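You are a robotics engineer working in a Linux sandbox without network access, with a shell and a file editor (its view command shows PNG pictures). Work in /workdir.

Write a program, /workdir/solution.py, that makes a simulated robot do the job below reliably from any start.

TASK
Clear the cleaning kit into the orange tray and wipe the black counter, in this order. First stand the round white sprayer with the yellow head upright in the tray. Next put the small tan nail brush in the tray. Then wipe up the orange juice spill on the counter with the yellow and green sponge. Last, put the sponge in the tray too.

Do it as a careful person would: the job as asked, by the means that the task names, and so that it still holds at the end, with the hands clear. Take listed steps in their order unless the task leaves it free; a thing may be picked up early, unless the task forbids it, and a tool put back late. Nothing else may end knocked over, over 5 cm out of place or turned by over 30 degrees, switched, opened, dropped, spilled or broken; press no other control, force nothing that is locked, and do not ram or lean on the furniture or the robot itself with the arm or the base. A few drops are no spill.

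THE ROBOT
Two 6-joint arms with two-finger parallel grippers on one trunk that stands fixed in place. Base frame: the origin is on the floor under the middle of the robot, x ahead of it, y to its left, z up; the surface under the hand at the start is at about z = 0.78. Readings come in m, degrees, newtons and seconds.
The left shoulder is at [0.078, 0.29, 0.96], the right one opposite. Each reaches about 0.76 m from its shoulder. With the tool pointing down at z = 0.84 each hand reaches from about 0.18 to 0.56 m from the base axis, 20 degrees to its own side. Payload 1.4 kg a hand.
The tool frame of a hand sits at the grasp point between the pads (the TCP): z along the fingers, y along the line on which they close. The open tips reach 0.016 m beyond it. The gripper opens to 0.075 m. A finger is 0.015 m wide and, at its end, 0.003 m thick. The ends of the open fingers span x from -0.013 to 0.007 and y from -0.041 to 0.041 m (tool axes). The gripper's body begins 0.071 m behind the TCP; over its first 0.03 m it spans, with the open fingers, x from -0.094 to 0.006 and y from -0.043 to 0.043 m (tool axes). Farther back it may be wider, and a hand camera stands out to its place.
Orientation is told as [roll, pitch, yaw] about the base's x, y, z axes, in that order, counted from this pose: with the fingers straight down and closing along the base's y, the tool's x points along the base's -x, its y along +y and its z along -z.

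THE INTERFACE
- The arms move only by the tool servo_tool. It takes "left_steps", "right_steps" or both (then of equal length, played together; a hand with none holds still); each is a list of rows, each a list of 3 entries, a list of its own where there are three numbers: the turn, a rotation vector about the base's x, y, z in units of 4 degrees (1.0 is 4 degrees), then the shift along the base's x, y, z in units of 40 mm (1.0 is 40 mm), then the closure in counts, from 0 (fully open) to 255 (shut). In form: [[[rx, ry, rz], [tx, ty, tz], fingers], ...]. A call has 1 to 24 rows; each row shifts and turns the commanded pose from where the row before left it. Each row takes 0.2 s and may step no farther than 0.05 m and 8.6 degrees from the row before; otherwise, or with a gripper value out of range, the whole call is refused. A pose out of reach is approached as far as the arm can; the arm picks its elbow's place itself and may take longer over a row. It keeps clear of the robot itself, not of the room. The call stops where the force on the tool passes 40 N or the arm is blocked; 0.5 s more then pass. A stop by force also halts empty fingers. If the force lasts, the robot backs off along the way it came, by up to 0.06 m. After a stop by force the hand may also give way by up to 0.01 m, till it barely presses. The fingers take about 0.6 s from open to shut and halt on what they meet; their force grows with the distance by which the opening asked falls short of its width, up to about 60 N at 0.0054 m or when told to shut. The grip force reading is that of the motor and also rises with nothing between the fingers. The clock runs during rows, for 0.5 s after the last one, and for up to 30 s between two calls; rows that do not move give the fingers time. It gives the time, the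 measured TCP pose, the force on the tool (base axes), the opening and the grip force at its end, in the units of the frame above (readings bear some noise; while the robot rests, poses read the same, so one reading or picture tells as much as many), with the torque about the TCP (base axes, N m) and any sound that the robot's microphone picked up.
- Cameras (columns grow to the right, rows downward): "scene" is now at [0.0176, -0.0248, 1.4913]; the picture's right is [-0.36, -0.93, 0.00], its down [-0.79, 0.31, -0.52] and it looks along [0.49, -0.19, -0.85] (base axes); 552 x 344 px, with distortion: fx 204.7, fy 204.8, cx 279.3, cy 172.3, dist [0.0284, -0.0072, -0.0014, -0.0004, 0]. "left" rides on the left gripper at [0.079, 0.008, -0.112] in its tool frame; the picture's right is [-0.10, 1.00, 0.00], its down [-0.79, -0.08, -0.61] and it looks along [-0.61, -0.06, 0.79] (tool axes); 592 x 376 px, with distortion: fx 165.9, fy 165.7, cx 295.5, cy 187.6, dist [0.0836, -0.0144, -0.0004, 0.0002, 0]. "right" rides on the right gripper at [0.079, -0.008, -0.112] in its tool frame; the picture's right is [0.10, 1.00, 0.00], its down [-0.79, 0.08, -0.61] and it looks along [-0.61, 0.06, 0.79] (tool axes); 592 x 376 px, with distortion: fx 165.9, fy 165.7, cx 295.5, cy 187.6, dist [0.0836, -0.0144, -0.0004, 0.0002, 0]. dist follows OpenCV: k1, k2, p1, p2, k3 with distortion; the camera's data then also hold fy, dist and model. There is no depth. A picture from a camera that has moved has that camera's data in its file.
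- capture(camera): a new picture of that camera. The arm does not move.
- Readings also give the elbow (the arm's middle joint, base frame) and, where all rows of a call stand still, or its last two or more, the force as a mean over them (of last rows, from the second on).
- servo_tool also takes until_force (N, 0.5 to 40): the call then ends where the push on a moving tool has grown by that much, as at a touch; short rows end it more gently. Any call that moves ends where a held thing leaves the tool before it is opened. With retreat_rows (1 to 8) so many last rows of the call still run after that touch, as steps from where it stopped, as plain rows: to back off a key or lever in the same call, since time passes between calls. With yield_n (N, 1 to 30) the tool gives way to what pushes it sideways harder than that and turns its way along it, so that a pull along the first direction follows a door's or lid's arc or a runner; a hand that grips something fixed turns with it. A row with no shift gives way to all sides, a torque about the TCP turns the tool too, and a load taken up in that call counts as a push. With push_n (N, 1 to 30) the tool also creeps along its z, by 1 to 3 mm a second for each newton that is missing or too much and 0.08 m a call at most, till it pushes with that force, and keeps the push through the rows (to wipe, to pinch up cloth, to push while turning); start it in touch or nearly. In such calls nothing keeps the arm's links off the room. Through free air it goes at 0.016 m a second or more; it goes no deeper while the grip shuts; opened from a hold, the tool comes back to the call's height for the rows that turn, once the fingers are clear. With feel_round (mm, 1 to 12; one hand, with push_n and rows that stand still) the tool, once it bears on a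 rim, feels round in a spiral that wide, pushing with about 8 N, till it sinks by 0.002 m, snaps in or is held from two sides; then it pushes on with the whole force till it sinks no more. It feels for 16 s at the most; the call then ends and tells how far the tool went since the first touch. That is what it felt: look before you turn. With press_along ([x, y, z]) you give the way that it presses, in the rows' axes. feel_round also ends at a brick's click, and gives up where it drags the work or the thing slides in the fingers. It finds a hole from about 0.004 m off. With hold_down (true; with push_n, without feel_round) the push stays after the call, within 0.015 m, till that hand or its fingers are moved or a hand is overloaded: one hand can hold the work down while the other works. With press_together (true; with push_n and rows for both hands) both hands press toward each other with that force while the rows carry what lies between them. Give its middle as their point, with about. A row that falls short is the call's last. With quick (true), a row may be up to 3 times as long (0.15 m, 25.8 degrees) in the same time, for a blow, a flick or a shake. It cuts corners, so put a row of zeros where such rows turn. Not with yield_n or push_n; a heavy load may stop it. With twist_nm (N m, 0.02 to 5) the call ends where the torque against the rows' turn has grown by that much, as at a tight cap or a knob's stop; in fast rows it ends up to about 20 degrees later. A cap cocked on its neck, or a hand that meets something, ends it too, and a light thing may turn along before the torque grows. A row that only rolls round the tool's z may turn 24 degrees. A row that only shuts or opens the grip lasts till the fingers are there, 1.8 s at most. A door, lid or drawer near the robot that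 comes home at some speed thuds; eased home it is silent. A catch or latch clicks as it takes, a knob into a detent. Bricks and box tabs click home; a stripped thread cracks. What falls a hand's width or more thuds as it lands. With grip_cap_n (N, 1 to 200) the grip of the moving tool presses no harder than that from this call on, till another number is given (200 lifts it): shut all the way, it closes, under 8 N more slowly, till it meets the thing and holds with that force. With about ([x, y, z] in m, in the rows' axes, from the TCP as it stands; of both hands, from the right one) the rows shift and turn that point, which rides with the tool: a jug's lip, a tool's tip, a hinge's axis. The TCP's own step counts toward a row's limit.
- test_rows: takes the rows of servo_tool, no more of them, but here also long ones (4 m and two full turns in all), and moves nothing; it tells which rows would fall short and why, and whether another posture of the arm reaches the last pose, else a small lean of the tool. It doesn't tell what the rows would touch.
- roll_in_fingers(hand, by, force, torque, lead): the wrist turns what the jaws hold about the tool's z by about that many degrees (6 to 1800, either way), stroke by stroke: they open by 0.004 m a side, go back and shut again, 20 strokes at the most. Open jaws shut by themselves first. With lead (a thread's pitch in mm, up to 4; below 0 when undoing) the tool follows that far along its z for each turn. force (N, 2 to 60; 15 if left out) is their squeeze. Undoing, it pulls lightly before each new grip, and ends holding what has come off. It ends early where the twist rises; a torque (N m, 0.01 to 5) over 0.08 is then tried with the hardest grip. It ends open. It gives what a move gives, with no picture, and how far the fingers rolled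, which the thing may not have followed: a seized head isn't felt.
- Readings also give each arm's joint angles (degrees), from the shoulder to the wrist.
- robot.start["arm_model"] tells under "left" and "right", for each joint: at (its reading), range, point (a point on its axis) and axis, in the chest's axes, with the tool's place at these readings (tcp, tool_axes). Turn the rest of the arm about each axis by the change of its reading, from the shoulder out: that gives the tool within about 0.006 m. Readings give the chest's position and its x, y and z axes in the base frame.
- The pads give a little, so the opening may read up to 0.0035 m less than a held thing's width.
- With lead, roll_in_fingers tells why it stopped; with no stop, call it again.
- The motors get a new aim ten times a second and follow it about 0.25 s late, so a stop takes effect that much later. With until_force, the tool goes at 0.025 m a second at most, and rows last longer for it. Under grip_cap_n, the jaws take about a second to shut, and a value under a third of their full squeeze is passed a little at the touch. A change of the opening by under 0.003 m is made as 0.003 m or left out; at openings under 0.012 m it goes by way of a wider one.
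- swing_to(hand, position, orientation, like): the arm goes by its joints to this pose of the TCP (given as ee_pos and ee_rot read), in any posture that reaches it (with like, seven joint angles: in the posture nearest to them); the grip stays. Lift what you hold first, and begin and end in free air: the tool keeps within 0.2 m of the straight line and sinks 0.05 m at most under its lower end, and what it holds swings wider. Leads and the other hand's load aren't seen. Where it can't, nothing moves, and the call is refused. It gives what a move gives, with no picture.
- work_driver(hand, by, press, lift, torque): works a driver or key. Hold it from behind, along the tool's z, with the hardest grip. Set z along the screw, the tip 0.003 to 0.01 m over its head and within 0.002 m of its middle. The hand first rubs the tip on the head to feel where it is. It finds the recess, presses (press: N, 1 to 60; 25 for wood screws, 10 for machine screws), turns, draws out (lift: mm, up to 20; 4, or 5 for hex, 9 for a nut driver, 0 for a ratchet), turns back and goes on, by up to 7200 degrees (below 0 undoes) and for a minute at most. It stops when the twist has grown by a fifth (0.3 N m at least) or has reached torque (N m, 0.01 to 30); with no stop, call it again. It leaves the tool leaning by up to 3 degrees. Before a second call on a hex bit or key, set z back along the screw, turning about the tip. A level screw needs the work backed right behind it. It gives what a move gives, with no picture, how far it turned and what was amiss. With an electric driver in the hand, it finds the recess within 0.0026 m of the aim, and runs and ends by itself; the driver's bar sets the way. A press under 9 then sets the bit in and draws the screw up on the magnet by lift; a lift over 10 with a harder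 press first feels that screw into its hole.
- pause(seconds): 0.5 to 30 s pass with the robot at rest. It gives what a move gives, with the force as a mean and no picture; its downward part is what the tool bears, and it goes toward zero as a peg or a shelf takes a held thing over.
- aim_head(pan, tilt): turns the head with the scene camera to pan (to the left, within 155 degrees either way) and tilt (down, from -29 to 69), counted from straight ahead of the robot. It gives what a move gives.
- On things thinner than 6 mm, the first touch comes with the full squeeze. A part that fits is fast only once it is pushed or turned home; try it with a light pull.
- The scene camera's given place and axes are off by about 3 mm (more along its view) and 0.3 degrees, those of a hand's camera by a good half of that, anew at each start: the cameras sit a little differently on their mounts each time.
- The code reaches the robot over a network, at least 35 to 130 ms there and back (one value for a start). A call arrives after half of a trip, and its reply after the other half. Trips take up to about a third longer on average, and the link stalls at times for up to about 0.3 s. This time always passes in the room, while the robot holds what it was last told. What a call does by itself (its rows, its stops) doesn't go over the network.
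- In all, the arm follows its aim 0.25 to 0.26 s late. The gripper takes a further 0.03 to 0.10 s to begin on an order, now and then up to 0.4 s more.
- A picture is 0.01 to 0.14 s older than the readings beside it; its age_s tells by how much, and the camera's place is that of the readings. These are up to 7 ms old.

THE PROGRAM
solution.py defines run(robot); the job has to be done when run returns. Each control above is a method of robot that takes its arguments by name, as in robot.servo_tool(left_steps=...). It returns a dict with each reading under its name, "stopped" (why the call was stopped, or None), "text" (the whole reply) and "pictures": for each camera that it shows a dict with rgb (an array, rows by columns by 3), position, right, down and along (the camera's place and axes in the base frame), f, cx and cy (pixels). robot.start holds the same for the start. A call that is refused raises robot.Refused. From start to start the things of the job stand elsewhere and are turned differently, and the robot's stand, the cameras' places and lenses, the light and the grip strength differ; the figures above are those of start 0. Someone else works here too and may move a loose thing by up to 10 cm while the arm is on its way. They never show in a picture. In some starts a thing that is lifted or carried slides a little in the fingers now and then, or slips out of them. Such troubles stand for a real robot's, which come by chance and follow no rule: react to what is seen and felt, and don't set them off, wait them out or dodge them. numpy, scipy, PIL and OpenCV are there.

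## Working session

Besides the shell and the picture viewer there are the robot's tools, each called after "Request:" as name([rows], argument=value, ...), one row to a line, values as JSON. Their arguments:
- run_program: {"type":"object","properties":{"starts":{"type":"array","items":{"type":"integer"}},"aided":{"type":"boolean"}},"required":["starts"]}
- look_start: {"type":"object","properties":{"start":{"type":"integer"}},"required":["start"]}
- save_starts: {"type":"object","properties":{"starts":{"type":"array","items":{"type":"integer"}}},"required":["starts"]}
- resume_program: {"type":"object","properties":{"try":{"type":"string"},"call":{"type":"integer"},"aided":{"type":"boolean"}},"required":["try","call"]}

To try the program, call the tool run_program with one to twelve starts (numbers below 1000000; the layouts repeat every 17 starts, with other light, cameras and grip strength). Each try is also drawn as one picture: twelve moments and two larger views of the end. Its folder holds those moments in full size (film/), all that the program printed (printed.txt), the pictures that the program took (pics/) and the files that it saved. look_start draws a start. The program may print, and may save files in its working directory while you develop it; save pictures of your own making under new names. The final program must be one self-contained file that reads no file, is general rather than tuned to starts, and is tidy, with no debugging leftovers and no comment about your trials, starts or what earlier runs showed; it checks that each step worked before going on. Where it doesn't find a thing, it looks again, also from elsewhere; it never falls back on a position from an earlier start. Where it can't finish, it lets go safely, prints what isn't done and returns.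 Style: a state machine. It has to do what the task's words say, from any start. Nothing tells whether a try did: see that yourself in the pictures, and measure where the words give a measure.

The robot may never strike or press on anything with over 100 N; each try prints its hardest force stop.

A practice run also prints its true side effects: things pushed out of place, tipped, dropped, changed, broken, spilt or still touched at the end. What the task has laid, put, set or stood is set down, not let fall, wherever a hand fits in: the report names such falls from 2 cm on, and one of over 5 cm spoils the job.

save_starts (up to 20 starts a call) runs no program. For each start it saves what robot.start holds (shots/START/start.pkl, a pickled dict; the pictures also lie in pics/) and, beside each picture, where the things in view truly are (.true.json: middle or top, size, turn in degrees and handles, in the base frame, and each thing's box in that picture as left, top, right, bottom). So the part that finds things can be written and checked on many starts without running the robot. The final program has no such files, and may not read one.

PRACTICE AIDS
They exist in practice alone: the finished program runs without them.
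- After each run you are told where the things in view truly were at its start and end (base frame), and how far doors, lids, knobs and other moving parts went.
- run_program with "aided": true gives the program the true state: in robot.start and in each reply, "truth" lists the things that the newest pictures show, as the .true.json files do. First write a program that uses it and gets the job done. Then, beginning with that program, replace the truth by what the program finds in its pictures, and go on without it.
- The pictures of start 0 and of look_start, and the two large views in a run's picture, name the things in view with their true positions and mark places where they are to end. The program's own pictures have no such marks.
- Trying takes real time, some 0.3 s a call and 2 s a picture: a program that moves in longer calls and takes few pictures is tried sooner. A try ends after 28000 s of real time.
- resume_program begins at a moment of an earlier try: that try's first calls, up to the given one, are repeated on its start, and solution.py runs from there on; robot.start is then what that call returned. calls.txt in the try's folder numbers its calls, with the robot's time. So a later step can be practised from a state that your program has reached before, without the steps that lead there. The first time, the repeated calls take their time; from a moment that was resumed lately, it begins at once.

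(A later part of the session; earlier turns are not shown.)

View /workdir/viz/a.png

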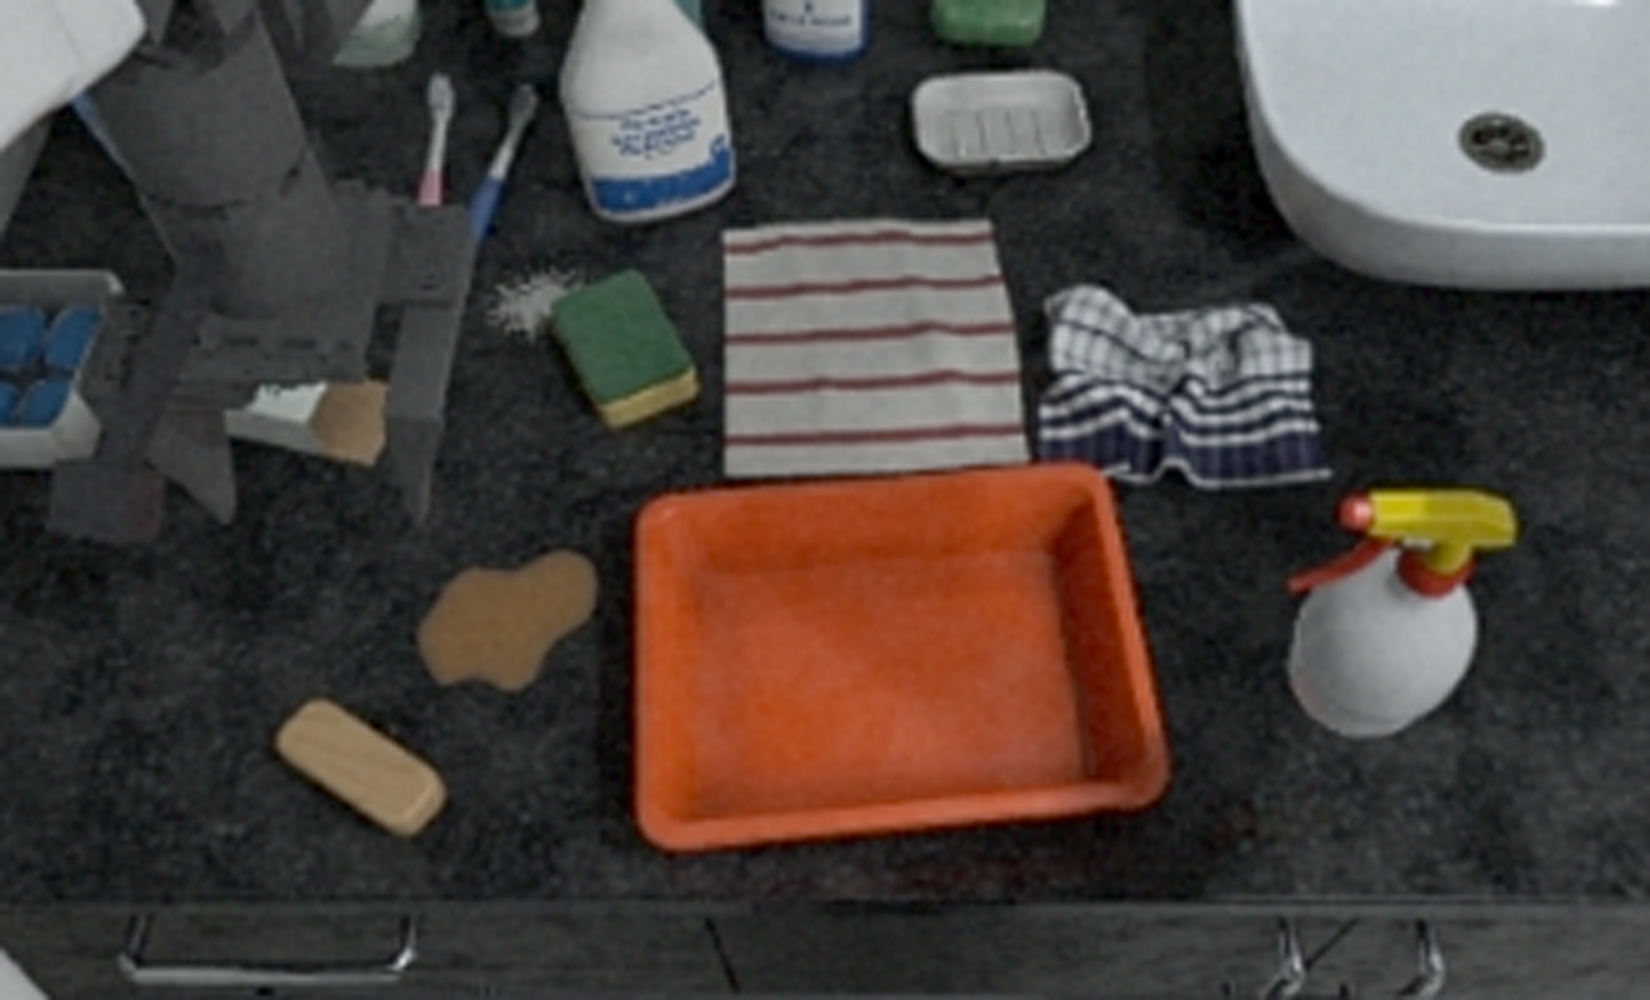

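View /workdir/viz/b.png

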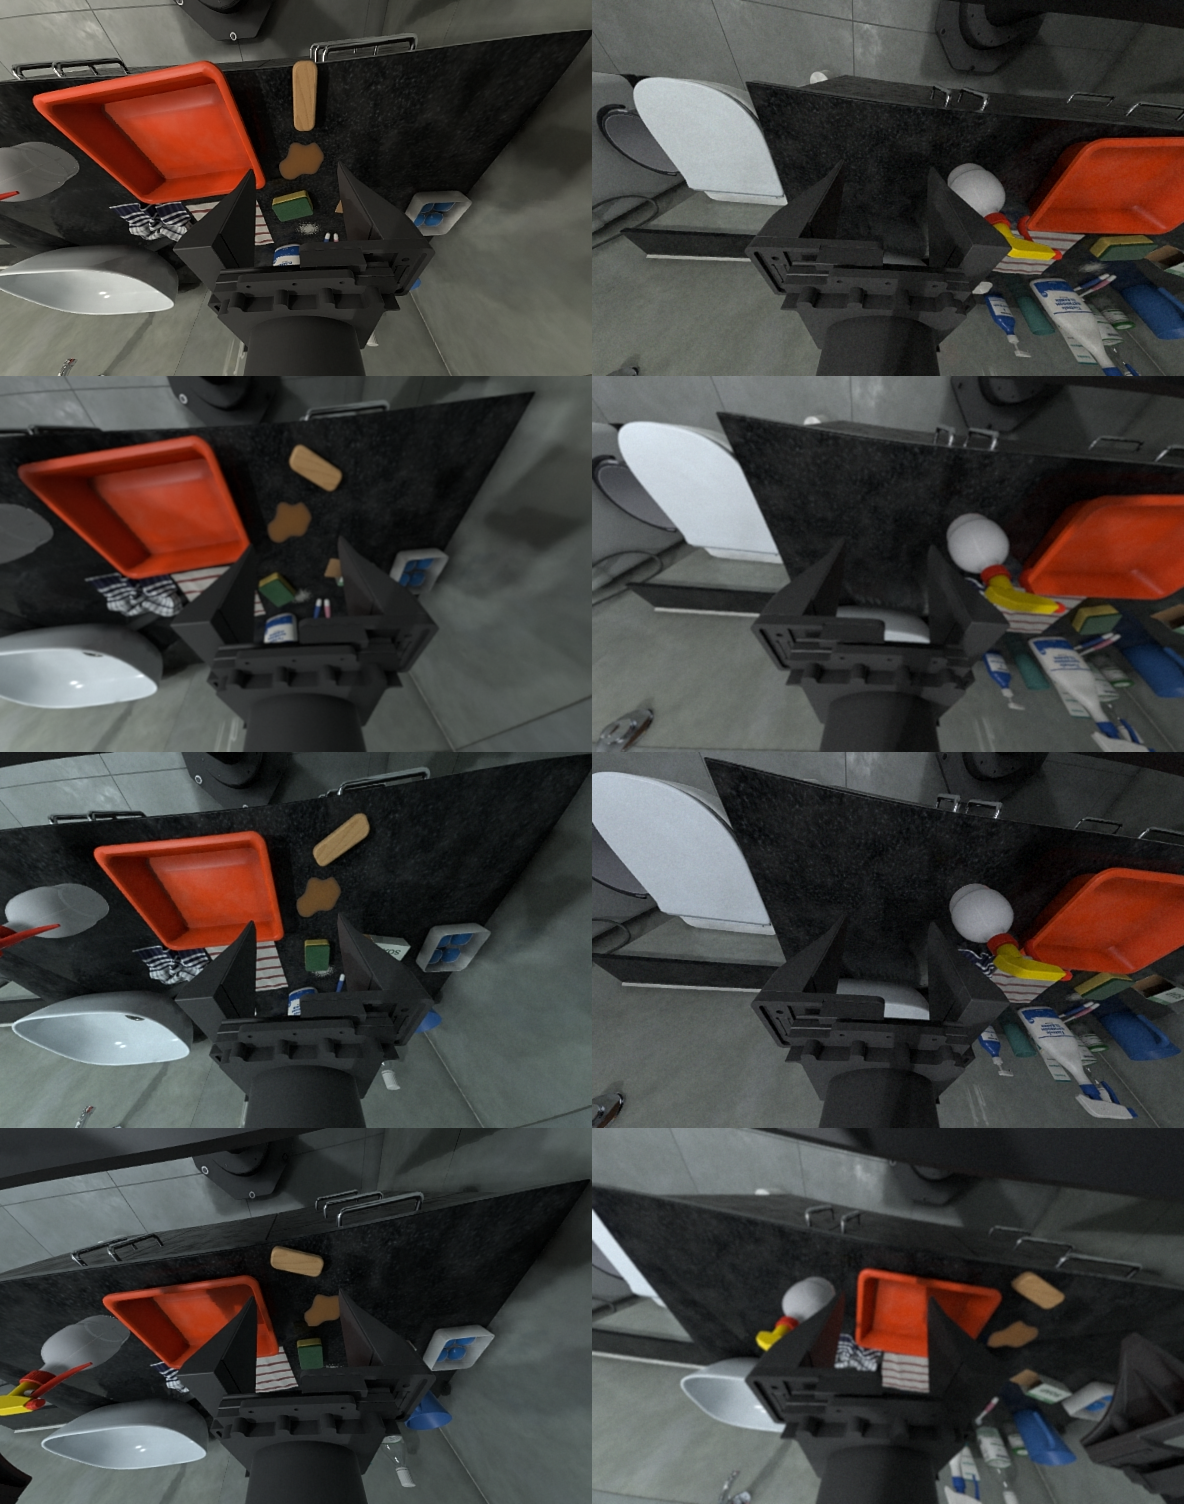

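```bash
mkdir -p /workdir/dev && cd /workdir && cat > dev/kin.py <<'EOF'
import pickle, numpy as np
from scipy.spatial.transform import Rotation as Rot
from scipy.optimize import least_squares
R0=np.diag([-1.,1,-1])
def rpy2R(r): return Rot.from_euler('xyz',r,degrees=True).as_matrix()@R0
class Arm:
    def __init__(s,start,h):
        m=start['arm_model'][h]
        s.at=np.array(m['at']); s.rng=np.array(m['range']); s.pt=np.array(m['point']); s.ax=np.array(m['axis'])
        s.tcp=np.array(m['tcp']); s.T=np.array(m['tool_axes']).T
        s.c=np.array(start['chest position']); s.C=np.array(start['chest axes']).T
        s.idx=[0,1,3,4,5,6]
    def fk(s,q,pts=False):
        R=np.eye(3); t=np.zeros(3); P=[];A=[]
        for i in s.idx:
            P.append(s.c+s.C@(R@s.pt[i]+t)); A.append(s.C@R@s.ax[i])
            Ri=Rot.from_rotvec(s.ax[i]/np.linalg.norm(s.ax[i])*np.radians(q[i]-s.at[i])).as_matrix()
            t=t+R@(s.pt[i]-Ri@s.pt[i]); R=R@Ri
        p=s.c+s.C@(R@s.tcp+t); Rt=s.C@R@s.T
        return (p,Rt,np.array(P),np.array(A)) if pts else (p,Rt)
    def ik(s,p,R,q0=None):
        q=np.array(s.at if q0 is None else q0,float)
        for it in range(60):
            pp,RR,P,A=s.fk(q,True)
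            e=np.r_[p-pp,0.2*Rot.from_matrix(R@RR.T).as_rotvec()]
            if np.linalg.norm(e)<2e-4: break
            J=np.vstack([np.cross(A,pp-P).T,0.2*A.T])
            dq=J.T@np.linalg.solve(J@J.T+1e-4*np.eye(6),e)
            dq*=min(1,0.4/np.abs(dq).max())
            q[s.idx]+=np.degrees(dq); q=np.clip(q,s.rng[:,0],s.rng[:,1])
        return q,np.linalg.norm(e)
EOF
cat > dev/t1.py <<'EOF'
import sys; sys.path.insert(0,'dev')
from kin import *
np.set_printoptions(precision=3,suppress=True,linewidth=150)
d=pickle.load(open('shots/0/start.pkl','rb'))
A=Arm(d,'left')
for s in [1,6,9]:
    e=pickle.load(open(f'shots/{s}/start.pkl','rb'))
    p,R=A.fk(e['left_joint angles']); print(p,e['left_ee_pos'],np.degrees(Rot.from_matrix(R@rpy2R(e['left_ee_rot']).T).as_rotvec()))
# min lean needed for reach
for r in [0.45,0.5,0.55,0.58,0.62,0.655,0.68,0.72]:
    row=[]
    for yaw in [0,30,60,90,110,-30,-60,-90,-110]:
        best=None
        for lean in range(0,75,3):
            R=Rot.from_euler('y',-lean,degrees=True).as_matrix()@rpy2R([0,0,yaw])
            q,e=A.ik(np.array([0.06+r,0.3,0.797]),R)
            if e<5e-4 and q[3]<170:
                best=(lean,round(float((R@np.array([0.079,0.008,-0.112]))[2]),3)); break
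        row.append(best)
    print(r,row)
print(A.ik(np.array([0.06+0.55,0.3,0.797]),Rot.from_euler('y',-25,degrees=True).as_matrix()@rpy2R([0,0,0])))
EOF
python3 dev/t1.py
```

```text
[0.314 0.238 0.995] [0.3142, 0.2376, 0.9942] [ 0.069 -0.019 -0.01 ]
[0.339 0.277 0.995] [0.3393, 0.277, 0.9944] [ 0.    -0.024 -0.01 ]
[0.318 0.233 1.031] [0.318, 0.2327, 1.031] [ 0.067 -0.013 -0.01 ]
0.45 [(0, 0.112), (0, 0.112), (0, 0.112), (0, 0.112), (0, 0.112), (0, 0.112), (0, 0.112), (0, 0.112), (0, 0.112)]
0.5 [(6, 0.103), (3, 0.108), (0, 0.112), (0, 0.112), (0, 0.112), (3, 0.108), (0, 0.112), (0, 0.112), (0, 0.112)]
0.55 [(15, 0.088), (15, 0.089), (12, 0.1), (6, 0.111), (3, 0.113), (15, 0.092), (12, 0.103), (6, 0.112), (3, 0.114)]
0.58 [(24, 0.07), (21, 0.079), (18, 0.092), (12, 0.108), (9, 0.114), (21, 0.081), (18, 0.096), (12, 0.111), (9, 0.116)]
0.62 [(33, 0.051), (33, 0.054), (27, 0.079), (24, 0.099), (18, 0.113), (33, 0.059), (27, 0.085), (24, 0.106), (18, 0.117)]
0.655 [(42, 0.03), (39, 0.041), (36, 0.063), (33, 0.09), (27, 0.109), (39, 0.047), (36, 0.071), (33, 0.098), (27, 0.115)]
0.68 [(48, 0.016), (48, 0.021), (45, 0.046), (39, 0.082), (36, 0.102), (48, 0.027), (45, 0.056), (39, 0.092), (36, 0.111)]
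0.72 [(60, -0.012), (60, -0.007), (57, 0.022), (51, 0.064), (48, 0.089), (60, 0.0), (57, 0.034), (51, 0.077), (48, 0.101)]
(array([-0.001, 58.34 ,  0.   , 60.438, 36.221, 90.003,  0.008]), np.float64(1.8488089906660638e-05))
```

```bash
cd /workdir && cat > dev/cam.py <<'EOF'
import pickle, json, numpy as np, cv2
from scipy.spatial.transform import Rotation as Rot
class Cam:
    def __init__(s,p):
        s.rgb=p.get('rgb'); s.p=np.array(p['position'],float)
        R=np.array([p['right'],p['down'],p['along']],float).T
        u,_,v=np.linalg.svd(R); s.R=u@v
        s.K=np.array([[p['f'],0,p['cx']],[0,p.get('fy',p['f']),p['cy']],[0,0,1.]]); s.d=np.array(p.get('dist',[0]*5),float)
    def proj(s,X):
        X=np.asarray(X,float); c=(X-s.p)@s.R
        x=c[...,0]/c[...,2]; y=c[...,1]/c[...,2]; r=x*x+y*y; k1,k2,p1,p2,k3=s.d
        g=1+k1*r+k2*r*r+k3*r**3
        u=x*g+2*p1*x*y+p2*(r+2*x*x); v=y*g+p1*(r+2*y*y)+2*p2*x*y
        return np.stack([s.K[0,0]*u+s.K[0,2],s.K[1,1]*v+s.K[1,2]],-1)
    def ray(s,uv):
        n=cv2.undistortPointsIter(np.asarray(uv,float).reshape(-1,1,2),s.K,s.d,None,None,(3,30,1e-6)).reshape(-1,2)
        return np.c_[n,np.ones(len(n))]@s.R.T
    def plane(s,uv,z):
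        r=s.ray(uv); return s.p+r*((z-s.p[2])/r[:,2])[:,None]
def truth(s):
    th={}
    for c in ['scene','left','right']:
        for t in json.load(open(f'/workdir/shots/{s}/pics/000_{c}.true.json'))['things']:
            th.setdefault(t['name'],t)
    return th
def rrect(L,W,r,n=8):
    P=[]
    for k,(sx,sy) in enumerate([(1,1),(-1,1),(-1,-1),(1,-1)]):
        a=np.linspace(0,np.pi/2,n)+k*np.pi/2
        P.append(np.c_[sx*(L/2-r)+r*np.cos(a),sy*(W/2-r)+r*np.sin(a)])
    return np.vstack(P)
def place(P,c,yaw,z):
    a=np.radians(yaw); R=np.array([[np.cos(a),-np.sin(a)],[np.sin(a),np.cos(a)]])
    return np.c_[P@R.T+np.array(c[:2]),np.full(len(P),z)]
EOF
cat > dev/t2.py <<'EOF'
import sys; sys.path.insert(0,'dev')
from cam import *
ims=[]
for s in [6,8,9]:
    d=pickle.load(open(f'shots/{s}/start.pkl','rb')); th=truth(s); row=[]
    for c in ['scene','left','right']:
        C=Cam(d['pictures'][c]); im=cv2.resize(C.rgb[:,:,::-1],None,fx=2,fy=2,interpolation=cv2.INTER_CUBIC)
        t=th['orange tray']; P=place(rrect(.276,.213,.02),t['centre'],t['yaw'],.838)
        cv2.polylines(im,[((C.proj(P)+.5)*2-.5).round().astype(np.int32)],True,(0,255,0),1)
        t=th['nail brush']; P=place(rrect(.095,.036,.012),t['centre'],t['yaw'],.814)
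        cv2.polylines(im,[((C.proj(P)+.5)*2-.5).round().astype(np.int32)],True,(0,255,0),1)
        t=th['sponge']; P=np.array(t['corners']);P[:,2]=.812
        cv2.polylines(im,[((C.proj(P)+.5)*2-.5).round().astype(np.int32)],True,(0,255,0),1)
        row.append({'scene':im[100:600,250:850],'left':im[50:550,0:750],'right':im[100:600,650:1184]}[c])
    ims.append(np.hstack(row))
cv2.imwrite('viz/a.png',np.vstack(ims))
EOF
python3 dev/t2.py
```

```text
(no output)
```

View /workdir/viz/a.png

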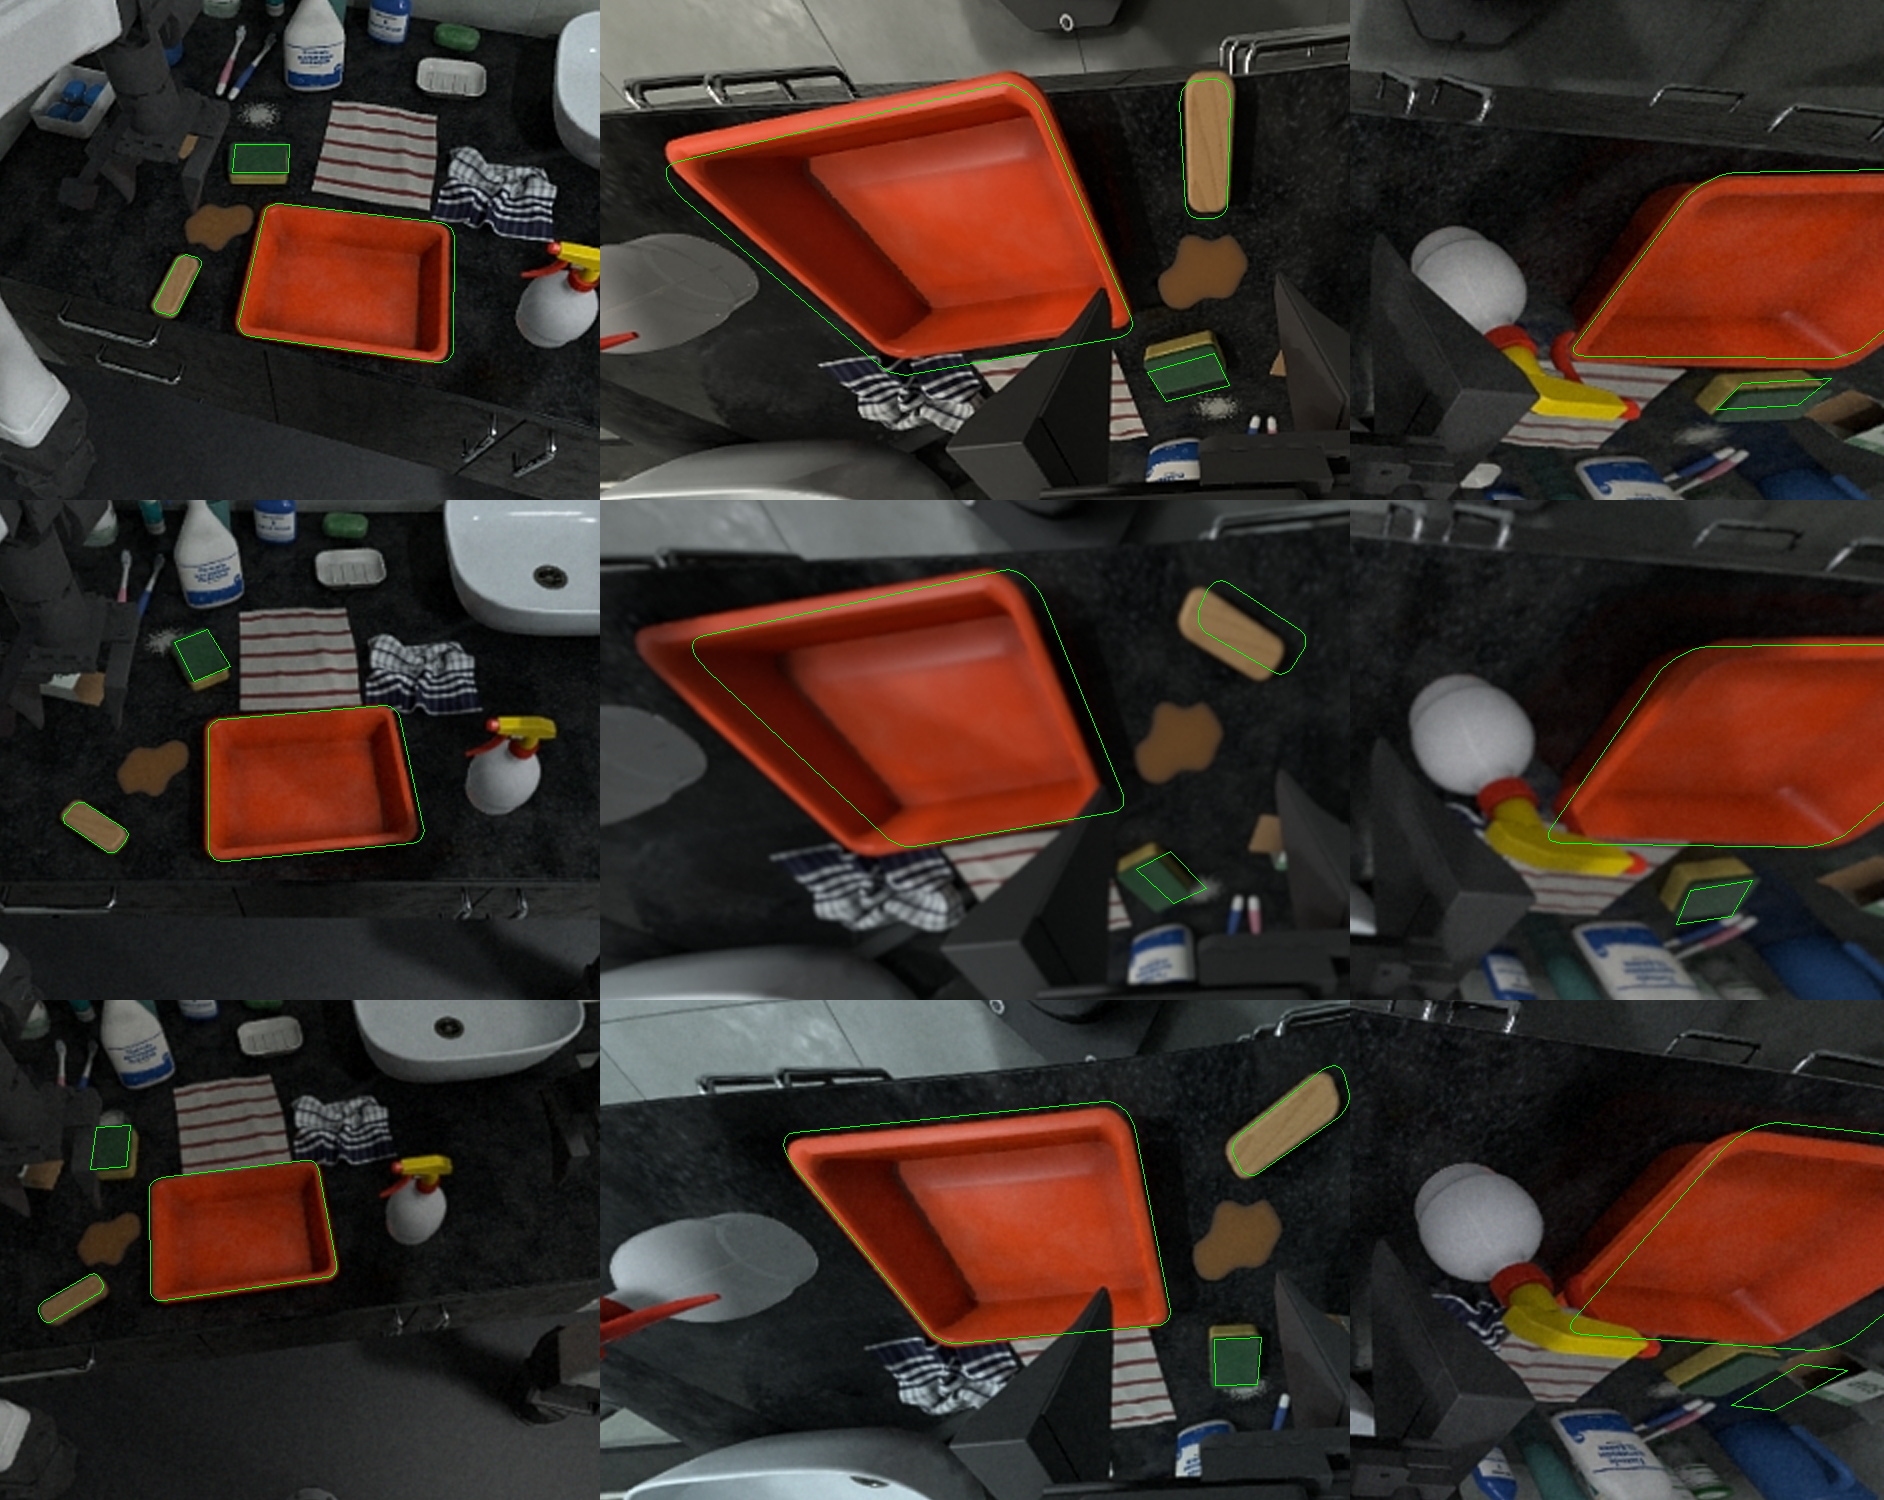

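```bash
cd /workdir && cat > dev/t3.py <<'EOF'
import sys; sys.path.insert(0,'dev')
from cam import *
from kin import rpy2R
from scipy.optimize import least_squares
np.set_printoptions(precision=1,suppress=True,linewidth=150)
def tray_contour(C):
    im=C.rgb.astype(np.float32); r,g,b=im[...,0],im[...,1],im[...,2]
    m=((r>1.9*g)&(r>2.5*b)&(r>35)).astype(np.uint8)
    m=cv2.morphologyEx(m,cv2.MORPH_OPEN,np.ones((3,3)))
    n,l,st,_=cv2.connectedComponentsWithStats(m); k=1+st[1:,4].argmax()
    m=(l==k).astype(np.uint8)
    c=max(cv2.findContours(m,cv2.RETR_EXTERNAL,cv2.CHAIN_APPROX_NONE)[0],key=len)[:,0].astype(float)
    # subpixel
    from scipy.ndimage import gaussian_filter1d, map_coordinates
    cs=gaussian_filter1d(c,2,axis=0,mode='wrap'); t=np.roll(cs,-1,0)-np.roll(cs,1,0); t/=np.linalg.norm(t,axis=1,keepdims=True)+1e-9
    nrm=np.c_[-t[:,1],t[:,0]]
    sc=cv2.GaussianBlur(r-(g+b)/2,(0,0),0.6)
    s=np.arange(-4,4.01,.25); P=cs[:,None]+nrm[:,None]*s[None,:,None]
    v=map_coordinates(sc,[P[...,1],P[...,0]],order=1,mode='nearest')
    gr=-np.gradient(v,axis=1); gr=np.maximum(gr,0)**3
    off=(gr*s).sum(1)/(gr.sum(1)+1e-9)
    p=cs+nrm*off[:,None]
    h,w=m.shape; ok=(c[:,0]>3)&(c[:,0]<w-4)&(c[:,1]>3)&(c[:,1]<h-4)
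    return p[ok]
def und(C,uv):
    return (C.ray(uv)@C.R)[:,:2]
def sdist(C,X,pts,R=None,p=None):
    R=C.R if R is None else R; p=C.p if p is None else p
    c=(X-p)@R; c[:,2]=np.maximum(c[:,2],0.02); q=c[:,:2]/c[:,2:]
    h=q[cv2.convexHull(q.astype(np.float32),returnPoints=False)[:,0]]
    e=np.roll(h,-1,0)-h; n=np.c_[e[:,1],-e[:,0]]; n/=np.linalg.norm(n,axis=1,keepdims=True)+1e-12
    return (pts@n.T-(h*n).sum(1)).max(1)*C.K[0,0]
def model(c,yaw,s=(.276,.213,.02,.836,.83,.232,.169)):
    return np.vstack([place(rrect(s[0],s[1],s[2]),c,yaw,s[3]),place(rrect(s[0],s[1],s[2]),c,yaw,s[4]),place(rrect(s[5],s[6],.015),c,yaw,.78)])
if __name__=='__main__':
  for s in range(17):
    d=pickle.load(open(f'shots/{s}/start.pkl','rb')); t=truth(s)['orange tray']
    C=Cam(d['pictures']['scene']); pts=und(C,tray_contour(C))
    x=np.r_[t['centre'][:2],t['yaw']]
    for f in (2,.5): x=least_squares(lambda x:sdist(C,model(x,x[2]),pts),x,loss='cauchy',f_scale=f,x_scale=[.01,.01,3]).x
    r=sdist(C,model(x,x[2]),pts)
    out=f'{s} scene {(x[:2]-t["centre"][:2])*1000} {x[2]-t["yaw"]:.1f} med {np.median(r):.2f} {np.median(abs(r)):.2f}'
    for h in ['left','right']:
        C=Cam(d['pictures'][h]); pts=und(C,tray_contour(C)); X=model(t['centre'],t['yaw']); tcp=np.array(d[h+'_ee_pos'])
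        def pose(x):
            Q=Rot.from_rotvec(np.radians(x[:3])).as_matrix(); return Q@C.R,tcp+Q@(C.p-tcp)+x[3:]/1000
        x=np.zeros(6)
        for f in (8,3,1,.5): x=least_squares(lambda x:np.r_[sdist(C,X,pts,*pose(x)),x[3:]/10],x,loss='cauchy',f_scale=f).x
        r=sdist(C,X,pts,*pose(x))
        out+=f' | {h} {x} {np.median(abs(r)):.2f}'
    print(out)
EOF
python3 dev/t3.py
```

```text
0 scene [ 5.4 -1.1] -0.4 med -0.29 0.31 | left [ 24.1  -7.1   9.3 -78.  -93.8 126.9] 0.16 | right [ 1.6 -1.   0.3 -2.   0.5  1. ] 0.11
1 scene [3.9 2.7] 0.1 med -0.17 0.17 | left [0.4 1.5 1.6 3.  5.9 1.5] 0.14 | right [ 1.3  0.1 -1.7 -1.9 -7.2 -2.7] 0.22
2 scene [-6.2  0.7] -0.3 med -0.37 0.38 | left [ -2.4  -4.2   2.1 -11.8 -16.    7.3] 0.36 | right [ -2.4  -0.6   1.2 -19.8 -12.8  17.8] 0.24
3 scene [2.2 1.5] 0.2 med -0.09 0.19 | left [-0.1  4.5  6.4 -0.9  7.   3.2] 0.10 | right [ 0.5 -3.5 -1.6 -2.1  8.8 -1.2] 0.10
4 scene [6.6 4.8] 0.3 med -0.13 0.13 | left [-0.7  2.5 -1.4  0.4  6.8  5.1] 0.14 | right [  1.2  -0.5   0.5   0.2 -11.8   3.3] 0.12
5 scene [ 4.1 -5.8] 0.6 med 0.22 0.24 | left [ 1.4 -1.5 -1.7  2.5 -0.9  4.8] 0.14 | right [ 0.9 -1.8  1.1 -2.1 -7.9  0.5] 0.19
6 scene [0.7 5.5] -0.2 med -0.19 0.19 | left [-0.8 -1.7  1.7 -2.9  2.1  3. ] 0.07 | right [  0.1  -7.5   0.3 -13.1  28.  -42.9] 0.34
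7 scene [ 3.  -1.5] 0.1 med -0.31 0.31 | left [-3.  -4.1 -2.  -4.4 -6.1  3.4] 0.13 | right [ -4.1   2.1   0.5   4.  -16.9  -0. ] 0.17
8 scene [4.  5.9] -0.3 med -0.26 0.26 | left [3.2 2.  1.8 3.8 5.7 0.7] 0.08 | right [ -1.4  -3.    1.2   2.3 -17.3   5.7] 0.26
9 scene [-1.6 -2.7] -0.2 med 0.14 0.15 | left [  2.4  -0.2   0.3 -11.4  -2.2  13.4] 0.43 | right [  1.4  -3.    3.3   1.7 -17.    4.4] 0.32
10 scene [3.6 4.5] -0.1 med -0.09 0.23 | left [   2.4   -5.2   -0.5 -125.2  144.4  138.3] 0.67 | right [ -0.9   0.4  -4.5 -23.8  -5.3  19.9] 0.24
11 scene [-2.7 -9.5] -0.2 med -0.43 0.43 | left [-2.2 -4.8 -3.5 -5.1 -7.8  6.4] 0.14 | right [ -2.8   0.6  -1.3  -1.6 -11.    5.3] 0.17
12 scene [-1.  -2.8] 0.4 med -0.30 0.30 | left [ 1.8  1.1 -3.1 -0.9  4.1  5.5] 0.19 | right [ -5.2   1.2   2.8   9.9 -15.4  -4.3] 0.18
13 scene [8.  4.3] -0.1 med -0.20 0.26 | left [-0.8 -1.3  0.9 -7.9  3.7 -2.3] 0.54 | right [  27.6    2.2   -2.    -1.2   80.3 -256.7] 5.56
14 scene [0.  3.2] 0.2 med -0.01 0.19 | left [ 0.5 -0.9 -1.   2.3 -3.3  5.5] 0.17 | right [-0.4  2.5 -2.9 -0.5 -9.6 -0.5] 0.11
15 scene [ 8.5 -4.3] 0.1 med 0.07 0.25 | left [ 1.7  3.4 -3.7  6.   8.4  0.1] 0.11 | right [ 1.6  1.1 -3.6  2.7 -4.1 -0.6] 0.13
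16 scene [-1.2 -2.6] -0.1 med -0.25 0.25 | left [ 2.4 -1.9  2.7 -7.2 -0.6  4.2] 0.93 | right [ -1.2   1.6  -3.5 -20.9  -7.3  22.1] 0.22
```

```bash
cd /workdir && cat > solution.py <<'EOF'
import numpy as np, pickle, time
from scipy.spatial.transform import Rotation as Rot
R0=np.diag([-1.,1,-1])
def rpy2R(r): return Rot.from_euler('xyz',r,degrees=True).as_matrix()@R0
def run(robot):
    log=[]
    last=robot.start
    cmd={h:(np.array(last[h+'_ee_pos']),rpy2R(last[h+'_ee_rot'])) for h in('left','right')}
    def rows(h,p,R,g,step=0.03):
        p0,Ra=cmd[h]; dp=np.array(p)-p0; dr=np.degrees(Rot.from_matrix(R@Ra.T).as_rotvec())
        n=int(max(1,np.ceil(np.linalg.norm(dp)/step),np.ceil(np.linalg.norm(dr)/7)))
        cmd[h]=(np.array(p,float),R)
        return [[list(dr/n/4),list(dp/n/.04),g]]*n
    def go(h,p,rpy,g=0,cap=()):
        r=robot.servo_tool(**{h+'_steps':rows(h,p,rpy2R(rpy),g)})
        print(h,p,rpy,'->',r['time_s'],np.round((np.array(r[h+'_ee_pos'])-p)*1000,1),r[h+'_ee_rot'],r[h+'_wrist_force'],r['stopped'],list(r.get('pictures',{})))
        log.append(('go',h,p,rpy,r))
        for c in cap:
            q=robot.capture(camera=c); log.append(('cap',c,q))
        return r
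    l=last['left_ee_pos']; r=last['right_ee_pos']
    x=go('left',[l[0],l[1],1.06],[0,0,0]); print(x['text'])
    go('left',[l[0],l[1],1.06],[0,0,0])
    go('left',[l[0],l[1],1.06],[0,0,0])
    go('right',[r[0],r[1],1.07],[0,0,0])
    go('right',[.25,-.45,1.07],[0,0,0])
    go('left',[.24,.46,1.06],[0,0,0])
    x=robot.aim_head(pan=0,tilt=55); print(x['text'],list(x.get('pictures',{})))
    x=robot.capture(camera='scene'); print(x['text'],list(x.get('pictures',{})),list(x)); log.append(('cap','scene',x))
    for p,o in [([.33,.25,1.0],[0,0,0]),([.33,.25,.9],[0,0,0]),([.33,.25,.9],[0,0,-45]),([.33,.25,.9],[0,0,-90]),([.42,.22,.92],[0,0,-60]),([.52,.22,.92],[0,-15,-60]),([.58,.22,.92],[0,-30,-40]),([.58,.22,.92],[0,-30,0]),([.42,.1,.95],[0,0,0]),([.38,.05,1.0],[0,0,0]),([.33,.25,1.0],[0,0,0]),([.24,.46,1.06],[0,0,0])]:
        go('left',p,o,cap=['left'])
    for p,o in [([.36,-.27,1.07],[0,0,0]),([.36,-.27,1.07],[0,0,45]),([.36,-.27,1.07],[0,0,90]),([.36,-.27,1.02],[0,0,90]),([.36,-.27,1.07],[0,0,90]),([.36,-.08,1.07],[0,0,90]),([.36,-.08,.97],[0,0,90]),([.36,-.08,.97],[0,0,45])]:
        go('right',p,o,cap=['right'])
    robot.capture(camera='scene')
    pickle.dump(log,open('log.pkl','wb'))
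EOF
```

```text
(no output)
```

Request:
run_program(starts=[8], aided=true)

```text
start 8: the program ran to its end; ended at 47 s after 49 calls; force stops 0; side effects: sponge was laid on the spill, not wiped over it; picture: runs/002_start8/film.png
truly, at the start (base frame, m): water sprayer middle [0.36, -0.27, 0.851], turned -90.0 degrees; tray top [0.359, 0.0, 0.784], turned -84.0 degrees; nail brush middle [0.296, 0.286, 0.797], turned -122.0 degrees; sponge middle [0.595, 0.177, 0.796]; yellow spray head middle [0.36, -0.254, 0.88], turned -90.0 degrees; red trigger middle [0.36, -0.231, 0.924], turned to -0.0 degrees (shut 0.0, open 20.0); orange tray middle [0.359, 0.0, 0.809], turned -84.0 degrees; empty soap carton middle [0.556, 0.384, 0.797], turned -104.0 degrees; bathroom cleaner trigger middle [0.743, 0.204, 1.005], turned to -0.0 degrees (shut 0.0, open 20.0); checked cloth middle [0.578, -0.184, 0.792], its own corners [[0.625, -0.123, 0.781], [0.501, -0.095, 0.781], [0.506, -0.281, 0.781], [0.618, -0.243, 0.781]], 52% lying open; laundry capsule middle [0.541, 0.533, 0.794], turned 4.0 degrees; top counter drawer middle [0.454, 0.365, 0.63], slid to 0.0 (shut 0.0, open 0.42); red-striped cloth middle [0.615, 0.015, 0.781], its own corners [[0.504, 0.104, 0.782], [0.515, -0.089, 0.782], [0.725, -0.07, 0.781], [0.712, 0.12, 0.782]], 97% lying open
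truly, at the end (base frame, m): water sprayer middle [0.36, -0.27, 0.851], turned -90.0 degrees; tray top [0.359, 0.0, 0.784], turned -84.0 degrees; nail brush middle [0.296, 0.286, 0.797], turned -122.0 degrees; sponge middle [0.595, 0.177, 0.796]; red trigger middle [0.36, -0.231, 0.924], turned to -0.0 degrees (shut 0.0, open 20.0); yellow spray head middle [0.36, -0.254, 0.88], turned -90.0 degrees; orange tray middle [0.359, 0.0, 0.809], turned -84.0 degrees; checked cloth middle [0.578, -0.184, 0.792], its own corners [[0.625, -0.123, 0.781], [0.501, -0.095, 0.781], [0.506, -0.281, 0.781], [0.618, -0.243, 0.781]], 52% lying open; red-striped cloth middle [0.615, 0.015, 0.781], its own corners [[0.504, 0.104, 0.782], [0.515, -0.089, 0.782], [0.725, -0.07, 0.781], [0.712, 0.12, 0.782]], 97% lying open; laundry capsule middle [0.541, 0.533, 0.794], turned 4.0 degrees; laundry capsule middle [0.539, 0.576, 0.794], turned -2.0 degrees; empty soap carton middle [0.556, 0.384, 0.797], turned -104.0 degrees; capsule box middle [0.57, 0.555, 0.8], turned -90.0 degrees; laundry capsule middle [0.601, 0.534, 0.794], turned -4.0 degrees
truly, parts that move: red trigger turns from 0 (shut) to 20 (open) degrees: -0 at the start, -0 to -0 on the way, -0 at the end; bathroom cleaner trigger turns from 0 (shut) to 20 (open) degrees: -0 at the start, -0 to -0 on the way, -0 at the end; top counter drawer slides from 0 (shut) to 420 (open) mm: 0 at the start, 0 to 0 on the way, 0 at the end
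ght_opening: 0.0749
right_grip_force: 0.0
right_joint angles: [-32.0, 2.6, 0.0, 90.0, 87.4, 90.6, -31.8]
right_elbow: [0.087, -0.317, 1.2241]
chest position: [-0.0001, 0.0001, 0.9599]
chest axes: [[1.0, 0.0, 0.0], [0.0, 1.0, 0.0], [0.0, 0.0, 1.0]]
head pan, tilt: [0.0, 55.1] []
taken ['scene'] ['stopped', 'text', 'taken', 'truth', 'pictures']
left [0.33, 0.25, 1.0] [0, 0, 0] -> 10.6 [ -2.7  -0.2 -27. ] [0.0, -0.4, 0.1] [-7.3, 2.4, -3.3] None []
left [0.33, 0.25, 0.9] [0, 0, 0] -> 12.1 [  2.9  -1.6 -23.5] [-0.1, -1.2, 0.1] [0.5, 0.4, 2.9] None []
left [0.33, 0.25, 0.9] [0, 0, -45] -> 14.3 [  0.1   0.6 -30.2] [0.1, -0.2, -44.4] [1.7, 0.1, -0.8] None []
left [0.33, 0.25, 0.9] [0, 0, -90] -> 16.5 [  0.2   1.6 -29.8] [-0.2, -0.3, -89.6] [-0.2, -0.7, -0.7] None []
left [0.42, 0.22, 0.92] [0, 0, -60] -> 18.4 [ -2.   -0.5 -26.2] [0.6, -1.0, -60.2] [-8.3, 2.6, -0.4] None []
left [0.52, 0.22, 0.92] [0, -15, -60] -> 19.9 [ -0.6  -0.4 -25.1] [1.0, -15.7, -60.1] [-9.4, 1.4, -1.4] None []
left [0.58, 0.22, 0.92] [0, -30, -40] -> 21.5 [ -0.2  -0.7 -22.2] [1.1, -31.0, -40.6] [-5.7, -0.9, 1.0] None []
left [0.58, 0.22, 0.92] [0, -30, 0] -> 23.5 [ -0.8   1.8 -34.6] [0.2, -30.2, -0.1] [-0.9, 0.5, -1.3] None []
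left [0.42, 0.1, 0.95] [0, 0, 0] -> 25.7 [  0.3   1.3 -25.7] [0.6, -1.2, 0.0] [1.7, 0.8, 0.3] None []
left [0.38, 0.05, 1.0] [0, 0, 0] -> 27.1 [  8.8  -2.  -31.6] [-0.6, -2.3, 0.3] [7.7, -5.5, 2.5] None []
left [0.33, 0.25, 1.0] [0, 0, 0] -> 29.3 [ -0.4   1.  -28.9] [0.7, -0.4, 0.3] [5.8, -1.3, 2.9] None []
left [0.24, 0.46, 1.06] [0, 0, 0] -> 31.7 [ -1.9   1.1 -28.3] [0.6, -0.7, 0.3] [-3.6, -2.9, -3.7] None []
right [0.36, -0.27, 1.07] [0, 0, 0] -> 33.7 [-34.  -52.  -38.1] [0.0, -0.1, 0.2] [-5.7, -0.2, -3.8] None []
right [0.36, -0.27, 1.07] [0, 0, 45] -> 35.9 [-32.8 -52.7 -39.5] [-0.2, -0.1, 44.2] [-0.1, -0.5, -0.3] None []
right [0.36, -0.27, 1.07] [0, 0, 90] -> 38.1 [-30.  -53.  -38.3] [-0.6, -0.3, 89.4] [3.4, 0.4, 2.1] None []
right [0.36, -0.27, 1.02] [0, 0, 90] -> 39.3 [-32.3 -52.9 -37.2] [-0.1, -0.3, 89.6] [1.8, -0.3, 1.1] None []
right [0.36, -0.27, 1.07] [0, 0, 90] -> 40.6 [-33.8 -53.8 -37.6] [-0.5, -0.3, 89.5] [-5.5, 0.0, -4.3] None []
right [0.36, -0.08, 1.07] [0, 0, 90] -> 42.8 [-34.  -69.9 -39.5] [-0.3, -0.9, 90.1] [-0.1, -1.5, -1.2] None []
right [0.36, -0.08, 0.97] [0, 0, 90] -> 44.3 [-33.3 -68.2 -37.8] [-0.7, -1.0, 90.0] [1.6, 1.3, 1.5] None []
right [0.36, -0.08, 0.97] [0, 0, 45] -> 46.5 [-34.8 -70.7 -39.2] [-0.6, -0.7, 45.3] [-1.6, 0.2, 1.0] None []
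```

```bash
cd /workdir && ls runs/002_start8 runs/002_start8/pics | head -80; head -c 4500 runs/002_start8/printed.txt; echo; head -20 runs/002_start8/calls.txt | cut -c1-300
```

```text
runs/002_start8:
calls.txt
film
film.png
log.pkl
pics
printed.txt
solution.py

runs/002_start8/pics:
000_left.json
000_left.png
000_right.json
000_right.png
000_scene.json
000_scene.png
009_scene.json
009_scene.png
011_left.json
011_left.png
013_left.json
013_left.png
016_left.json
016_left.png
018_left.json
018_left.png
020_left.json
020_left.png
023_left.json
023_left.png
025_left.json
025_left.png
027_left.json
027_left.png
030_left.json
030_left.png
032_left.json
032_left.png
034_left.json
034_left.png
037_left.json
037_left.png
039_right.json
039_right.png
041_right.json
041_right.png
044_right.json
044_right.png
046_right.json
046_right.png
048_right.json
048_right.png
050_right.json
050_right.png
053_right.json
053_right.png
055_right.json
055_right.png
056_scene.json
056_scene.png
left [0.3224, 0.2309, 1.06] [0, 0, 0] -> 0.8 [ -0.2   0.5 -29.3] [0.4, -0.5, 0.2] [-1.6, -0.1, -2.0] None []
time_s: 0.8
left_ee_pos: [0.3222, 0.2314, 1.0307]
left_ee_rot: [0.4, -0.5, 0.2]
left_wrist_force: [-1.6, -0.1, -2.0]
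left_wrist_torque: [-0.01, 0.0, 0.02]
left_opening: 0.0749
left_grip_force: 0.1
left_joint angles: [12.9, 9.8, 0.0, 82.2, 87.5, 90.5, 13.1]
left_elbow: [0.1232, 0.2851, 1.2199]
left hand out of reach, approached as far as the arm can: row 1 (row 1: joint 4 at its end (1 is at the shoulder); short by 0.028 m and 1.0 degrees)
right_ee_pos: [0.2869, -0.4245, 0.9914]
right_ee_rot: [-0.7, 0.1, -0.4]
right_wrist_force: [-0.6, 0.3, -0.6]
right_wrist_torque: [0.03, 0.02, -0.02]
right_opening: 0.0749
right_grip_force: 0.0
right_joint angles: [-24.4, 5.5, 0.0, 96.2, 78.1, 90.7, -24.0]
right_elbow: [0.1011, -0.3189, 1.223]
left joints allow a turn about the tool's z of: [140.0, -110.0]
chest position: [-0.0001, 0.0001, 0.9599]
chest axes: [[1.0, 0.0, 0.0], [0.0, 1.0, 0.0], [0.0, 0.0, 1.0]]
head pan, tilt: [0.2, 59.3]
left [0.3224, 0.2309, 1.06] [0, 0, 0] -> 1.6 [ -0.2   0.5 -29.3] [0.4, -0.5, 0.2] [-0.4, 0.2, -1.7] None []
left [0.3224, 0.2309, 1.06] [0, 0, 0] -> 2.5 [ -0.2   0.5 -29.3] [0.4, -0.5, 0.2] [-1.3, -0.2, -0.9] None []
right [0.2868, -0.4245, 1.07] [0, 0, 0] -> 3.5 [ -1.1   0.7 -36.9] [-0.4, 0.0, 0.0] [-4.6, 2.6, -3.0] None []
right [0.25, -0.45, 1.07] [0, 0, 0] -> 4.5 [  2.1   0.3 -37.6] [-0.5, 0.3, -0.2] [5.6, -2.5, 2.9] None []
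left [0.24, 0.46, 1.06] [0, 0, 0] -> 7.0 [ -3.7  -0.8 -27.9] [0.7, -0.3, 0.2] [-3.8, -2.7, -2.4] None []
time_s: 8.2
left_ee_pos: [0.2364, 0.4593, 1.0321]
left_ee_rot: [0.8, -0.3, 0.2]
left_wrist_force: [-1.8, -1.8, -2.1]
left_wrist_torque: [0.06, 0.03, 0.04]
left_opening: 0.0749
left_grip_force: 0.1
left_joint angles: [-35.6, 0.3, 0.0, 92.3, 86.6, 90.4, -35.4]
left_elbow: [0.0781, 0.313, 1.2241]
right_ee_pos: [0.2519, -0.4496, 1.0322]
right_ee_rot: [-0.5, 0.4, -0.2]
right_wrist_force: [3.4, -1.0, 1.8]
right_wrist_torque: [-0.03, 0.0, 0.0]
right_opening: 0.0749
right_grip_force: 0.0
right_joint angles: [-32.0, 2.6, 0.0, 90.0, 87.4, 90.6, -31.8]
right_elbow: [0.087, -0.317, 1.2241]
chest position: [-0.0001, 0.0001, 0.9599]
chest axes: [[1.0, 0.0, 0.0], [0.0, 1.0, 0.0], [0.0, 0.0, 1.0]]
head pan, tilt: [0.0, 55.1] []
taken ['scene'] ['stopped', 'text', 'taken', 'truth', 'pictures']
left [0.33, 0.25, 1.0] [0, 0, 0] -> 10.6 [ -2.7  -0.2 -27. ] [0.0, -0.4, 0.1] [-7.3, 2.4, -3.3] None []
left [0.33, 0.25, 0.9] [0, 0, 0] -> 12.1 [  2.9  -1.6 -23.5] [-0.1, -1.2, 0.1] [0.5, 0.4, 2.9] None []
left [0.33, 0.25, 0.9] [0, 0, -45] -> 14.3 [  0.1   0.6 -30.2] [0.1, -0.2, -44.4] [1.7, 0.1, -0.8] None []
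left [0.33, 0.25, 0.9] [0, 0, -90] -> 16.5 [  0.2   1.6 -29.8] [-0.2, -0.3, -89.6] [-0.2, -0.7, -0.7] None []
left [0.42, 0.22, 0.92] [0, 0, -60] -> 18.4 [ -2.   -0.5 -26.2] [0.6, -1.0, -60.2] [-8.3, 2.6, -0.4] None []
left [0.52, 0.22, 0.92] [0, -15, -60] -> 19.9 [ -0.6  -0.4 -25.1] [1.0, -15.7, -60.1] [-9.4, 1.4, -1.4] None []
left [0.58, 0.22, 0.92] [0, -30, -40] -> 21.5 [ -0.2  -0.7 -22.2] [1.1, -31.0, -40.6] [-5.7, -0.9, 1.0] None []
left [0.58, 0.22, 0.92] [0, -30, 0] -> 23.5 [ -0.8   1.8 -34.6] [0.2, -30.2, -0.1] [-0.9, 0.5, -1.3] None []
left [0.42, 0.1, 0.95] [0, 0, 0] -> 25.7 [  0.3   1.3 -25.7] [0.6, -1.2, 0.0] [1.7, 0.8, 0.3] None []
left [0.38, 0.05, 1.0] [0, 0, 0] -> 27.1 [  8.8  -2.  -31.6] [-0.6, -2.3, 0.3] [7.7, -5.5, 2.5] None []
left [0.33, 0.25, 1.0] [0, 0, 0] -> 29.3 [ -0.4   1.  -28.9] [0.7, -0.4, 0.3] [5.8, -1.3, 2.9] None []
left [0.24, 0.46, 1.06] [0, 0, 0] -> 31.7 [ -1.9   1.1 -28.3] [0.6, -0.7, 0.3] [-3.6, -2.9, -3.7] None []
right [0.36, -0.27, 1.07] [0, 0, 0] -> 33.7 [-34.  -52.  -38.1] [0.0, -0.1, 0.2] [-5.7, -0.2, -3.8] None []
right [0.36, -0.27, 1.07] [0, 0, 45] -> 35.9 [-32.8 -52.7 -39.5] [-0.2, -0.1, 44.2] [-0.1, -0.5, -0.3] None []
right [0.36, -0.27, 1.07] [0, 0, 90] -> 38.1 [-30.  -53.  -38.3] [-0.6, -0.3, 89.4] [3.4, 0.4, 2.1] None []
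right [0.36, -0.27, 1.02] [0, 0, 90] -> 39.3 [-32.3 -52.9 -37.2] [-0.1, -0.3, 89.6] [1.8, -0.3, 1.1] None []
right [0.36, -0.27, 1.07] [0, 0, 90] -> 40.6 [-33.8 -53.8 -37.6] [-0.5, -0.3, 89.5] [-5.5, 0.0, -4.3] None []
right [0.36, -0.08, 1.07] [0, 0, 90] -> 42.8 [-34.  -69.9 -39.5] [-0.3, -0.9, 90.1] [-0.1, -1.5, -1.2] None []
right [0.36, -0.08, 0.97] [0, 0, 90] -> 44.3 [-33.3 -68.2 -37.8] [-0.7, -1.0, 90.0] [1.6, 1.3, 1.5] None []
right [0.36, -0.08, 0.97] [0, 0, 45] -> 46.5 [-34.8 -70.7 -39.2] [-0.6, -0.7, 45.3] 
1 0.8 s servo_tool
2 1.6 s servo_tool
3 2.5 s servo_tool
4 3.5 s servo_tool
5 4.5 s servo_tool
6 7.0 s servo_tool
7 8.2 s aim_head
8 8.3 s capture
9 10.6 s servo_tool
10 10.7 s capture
11 12.1 s servo_tool
12 12.3 s capture
13 14.3 s servo_tool
14 14.4 s capture
15 16.5 s servo_tool
16 16.6 s capture
17 18.4 s servo_tool
18 18.5 s capture
19 19.9 s servo_tool
20 20.1 s capture
```

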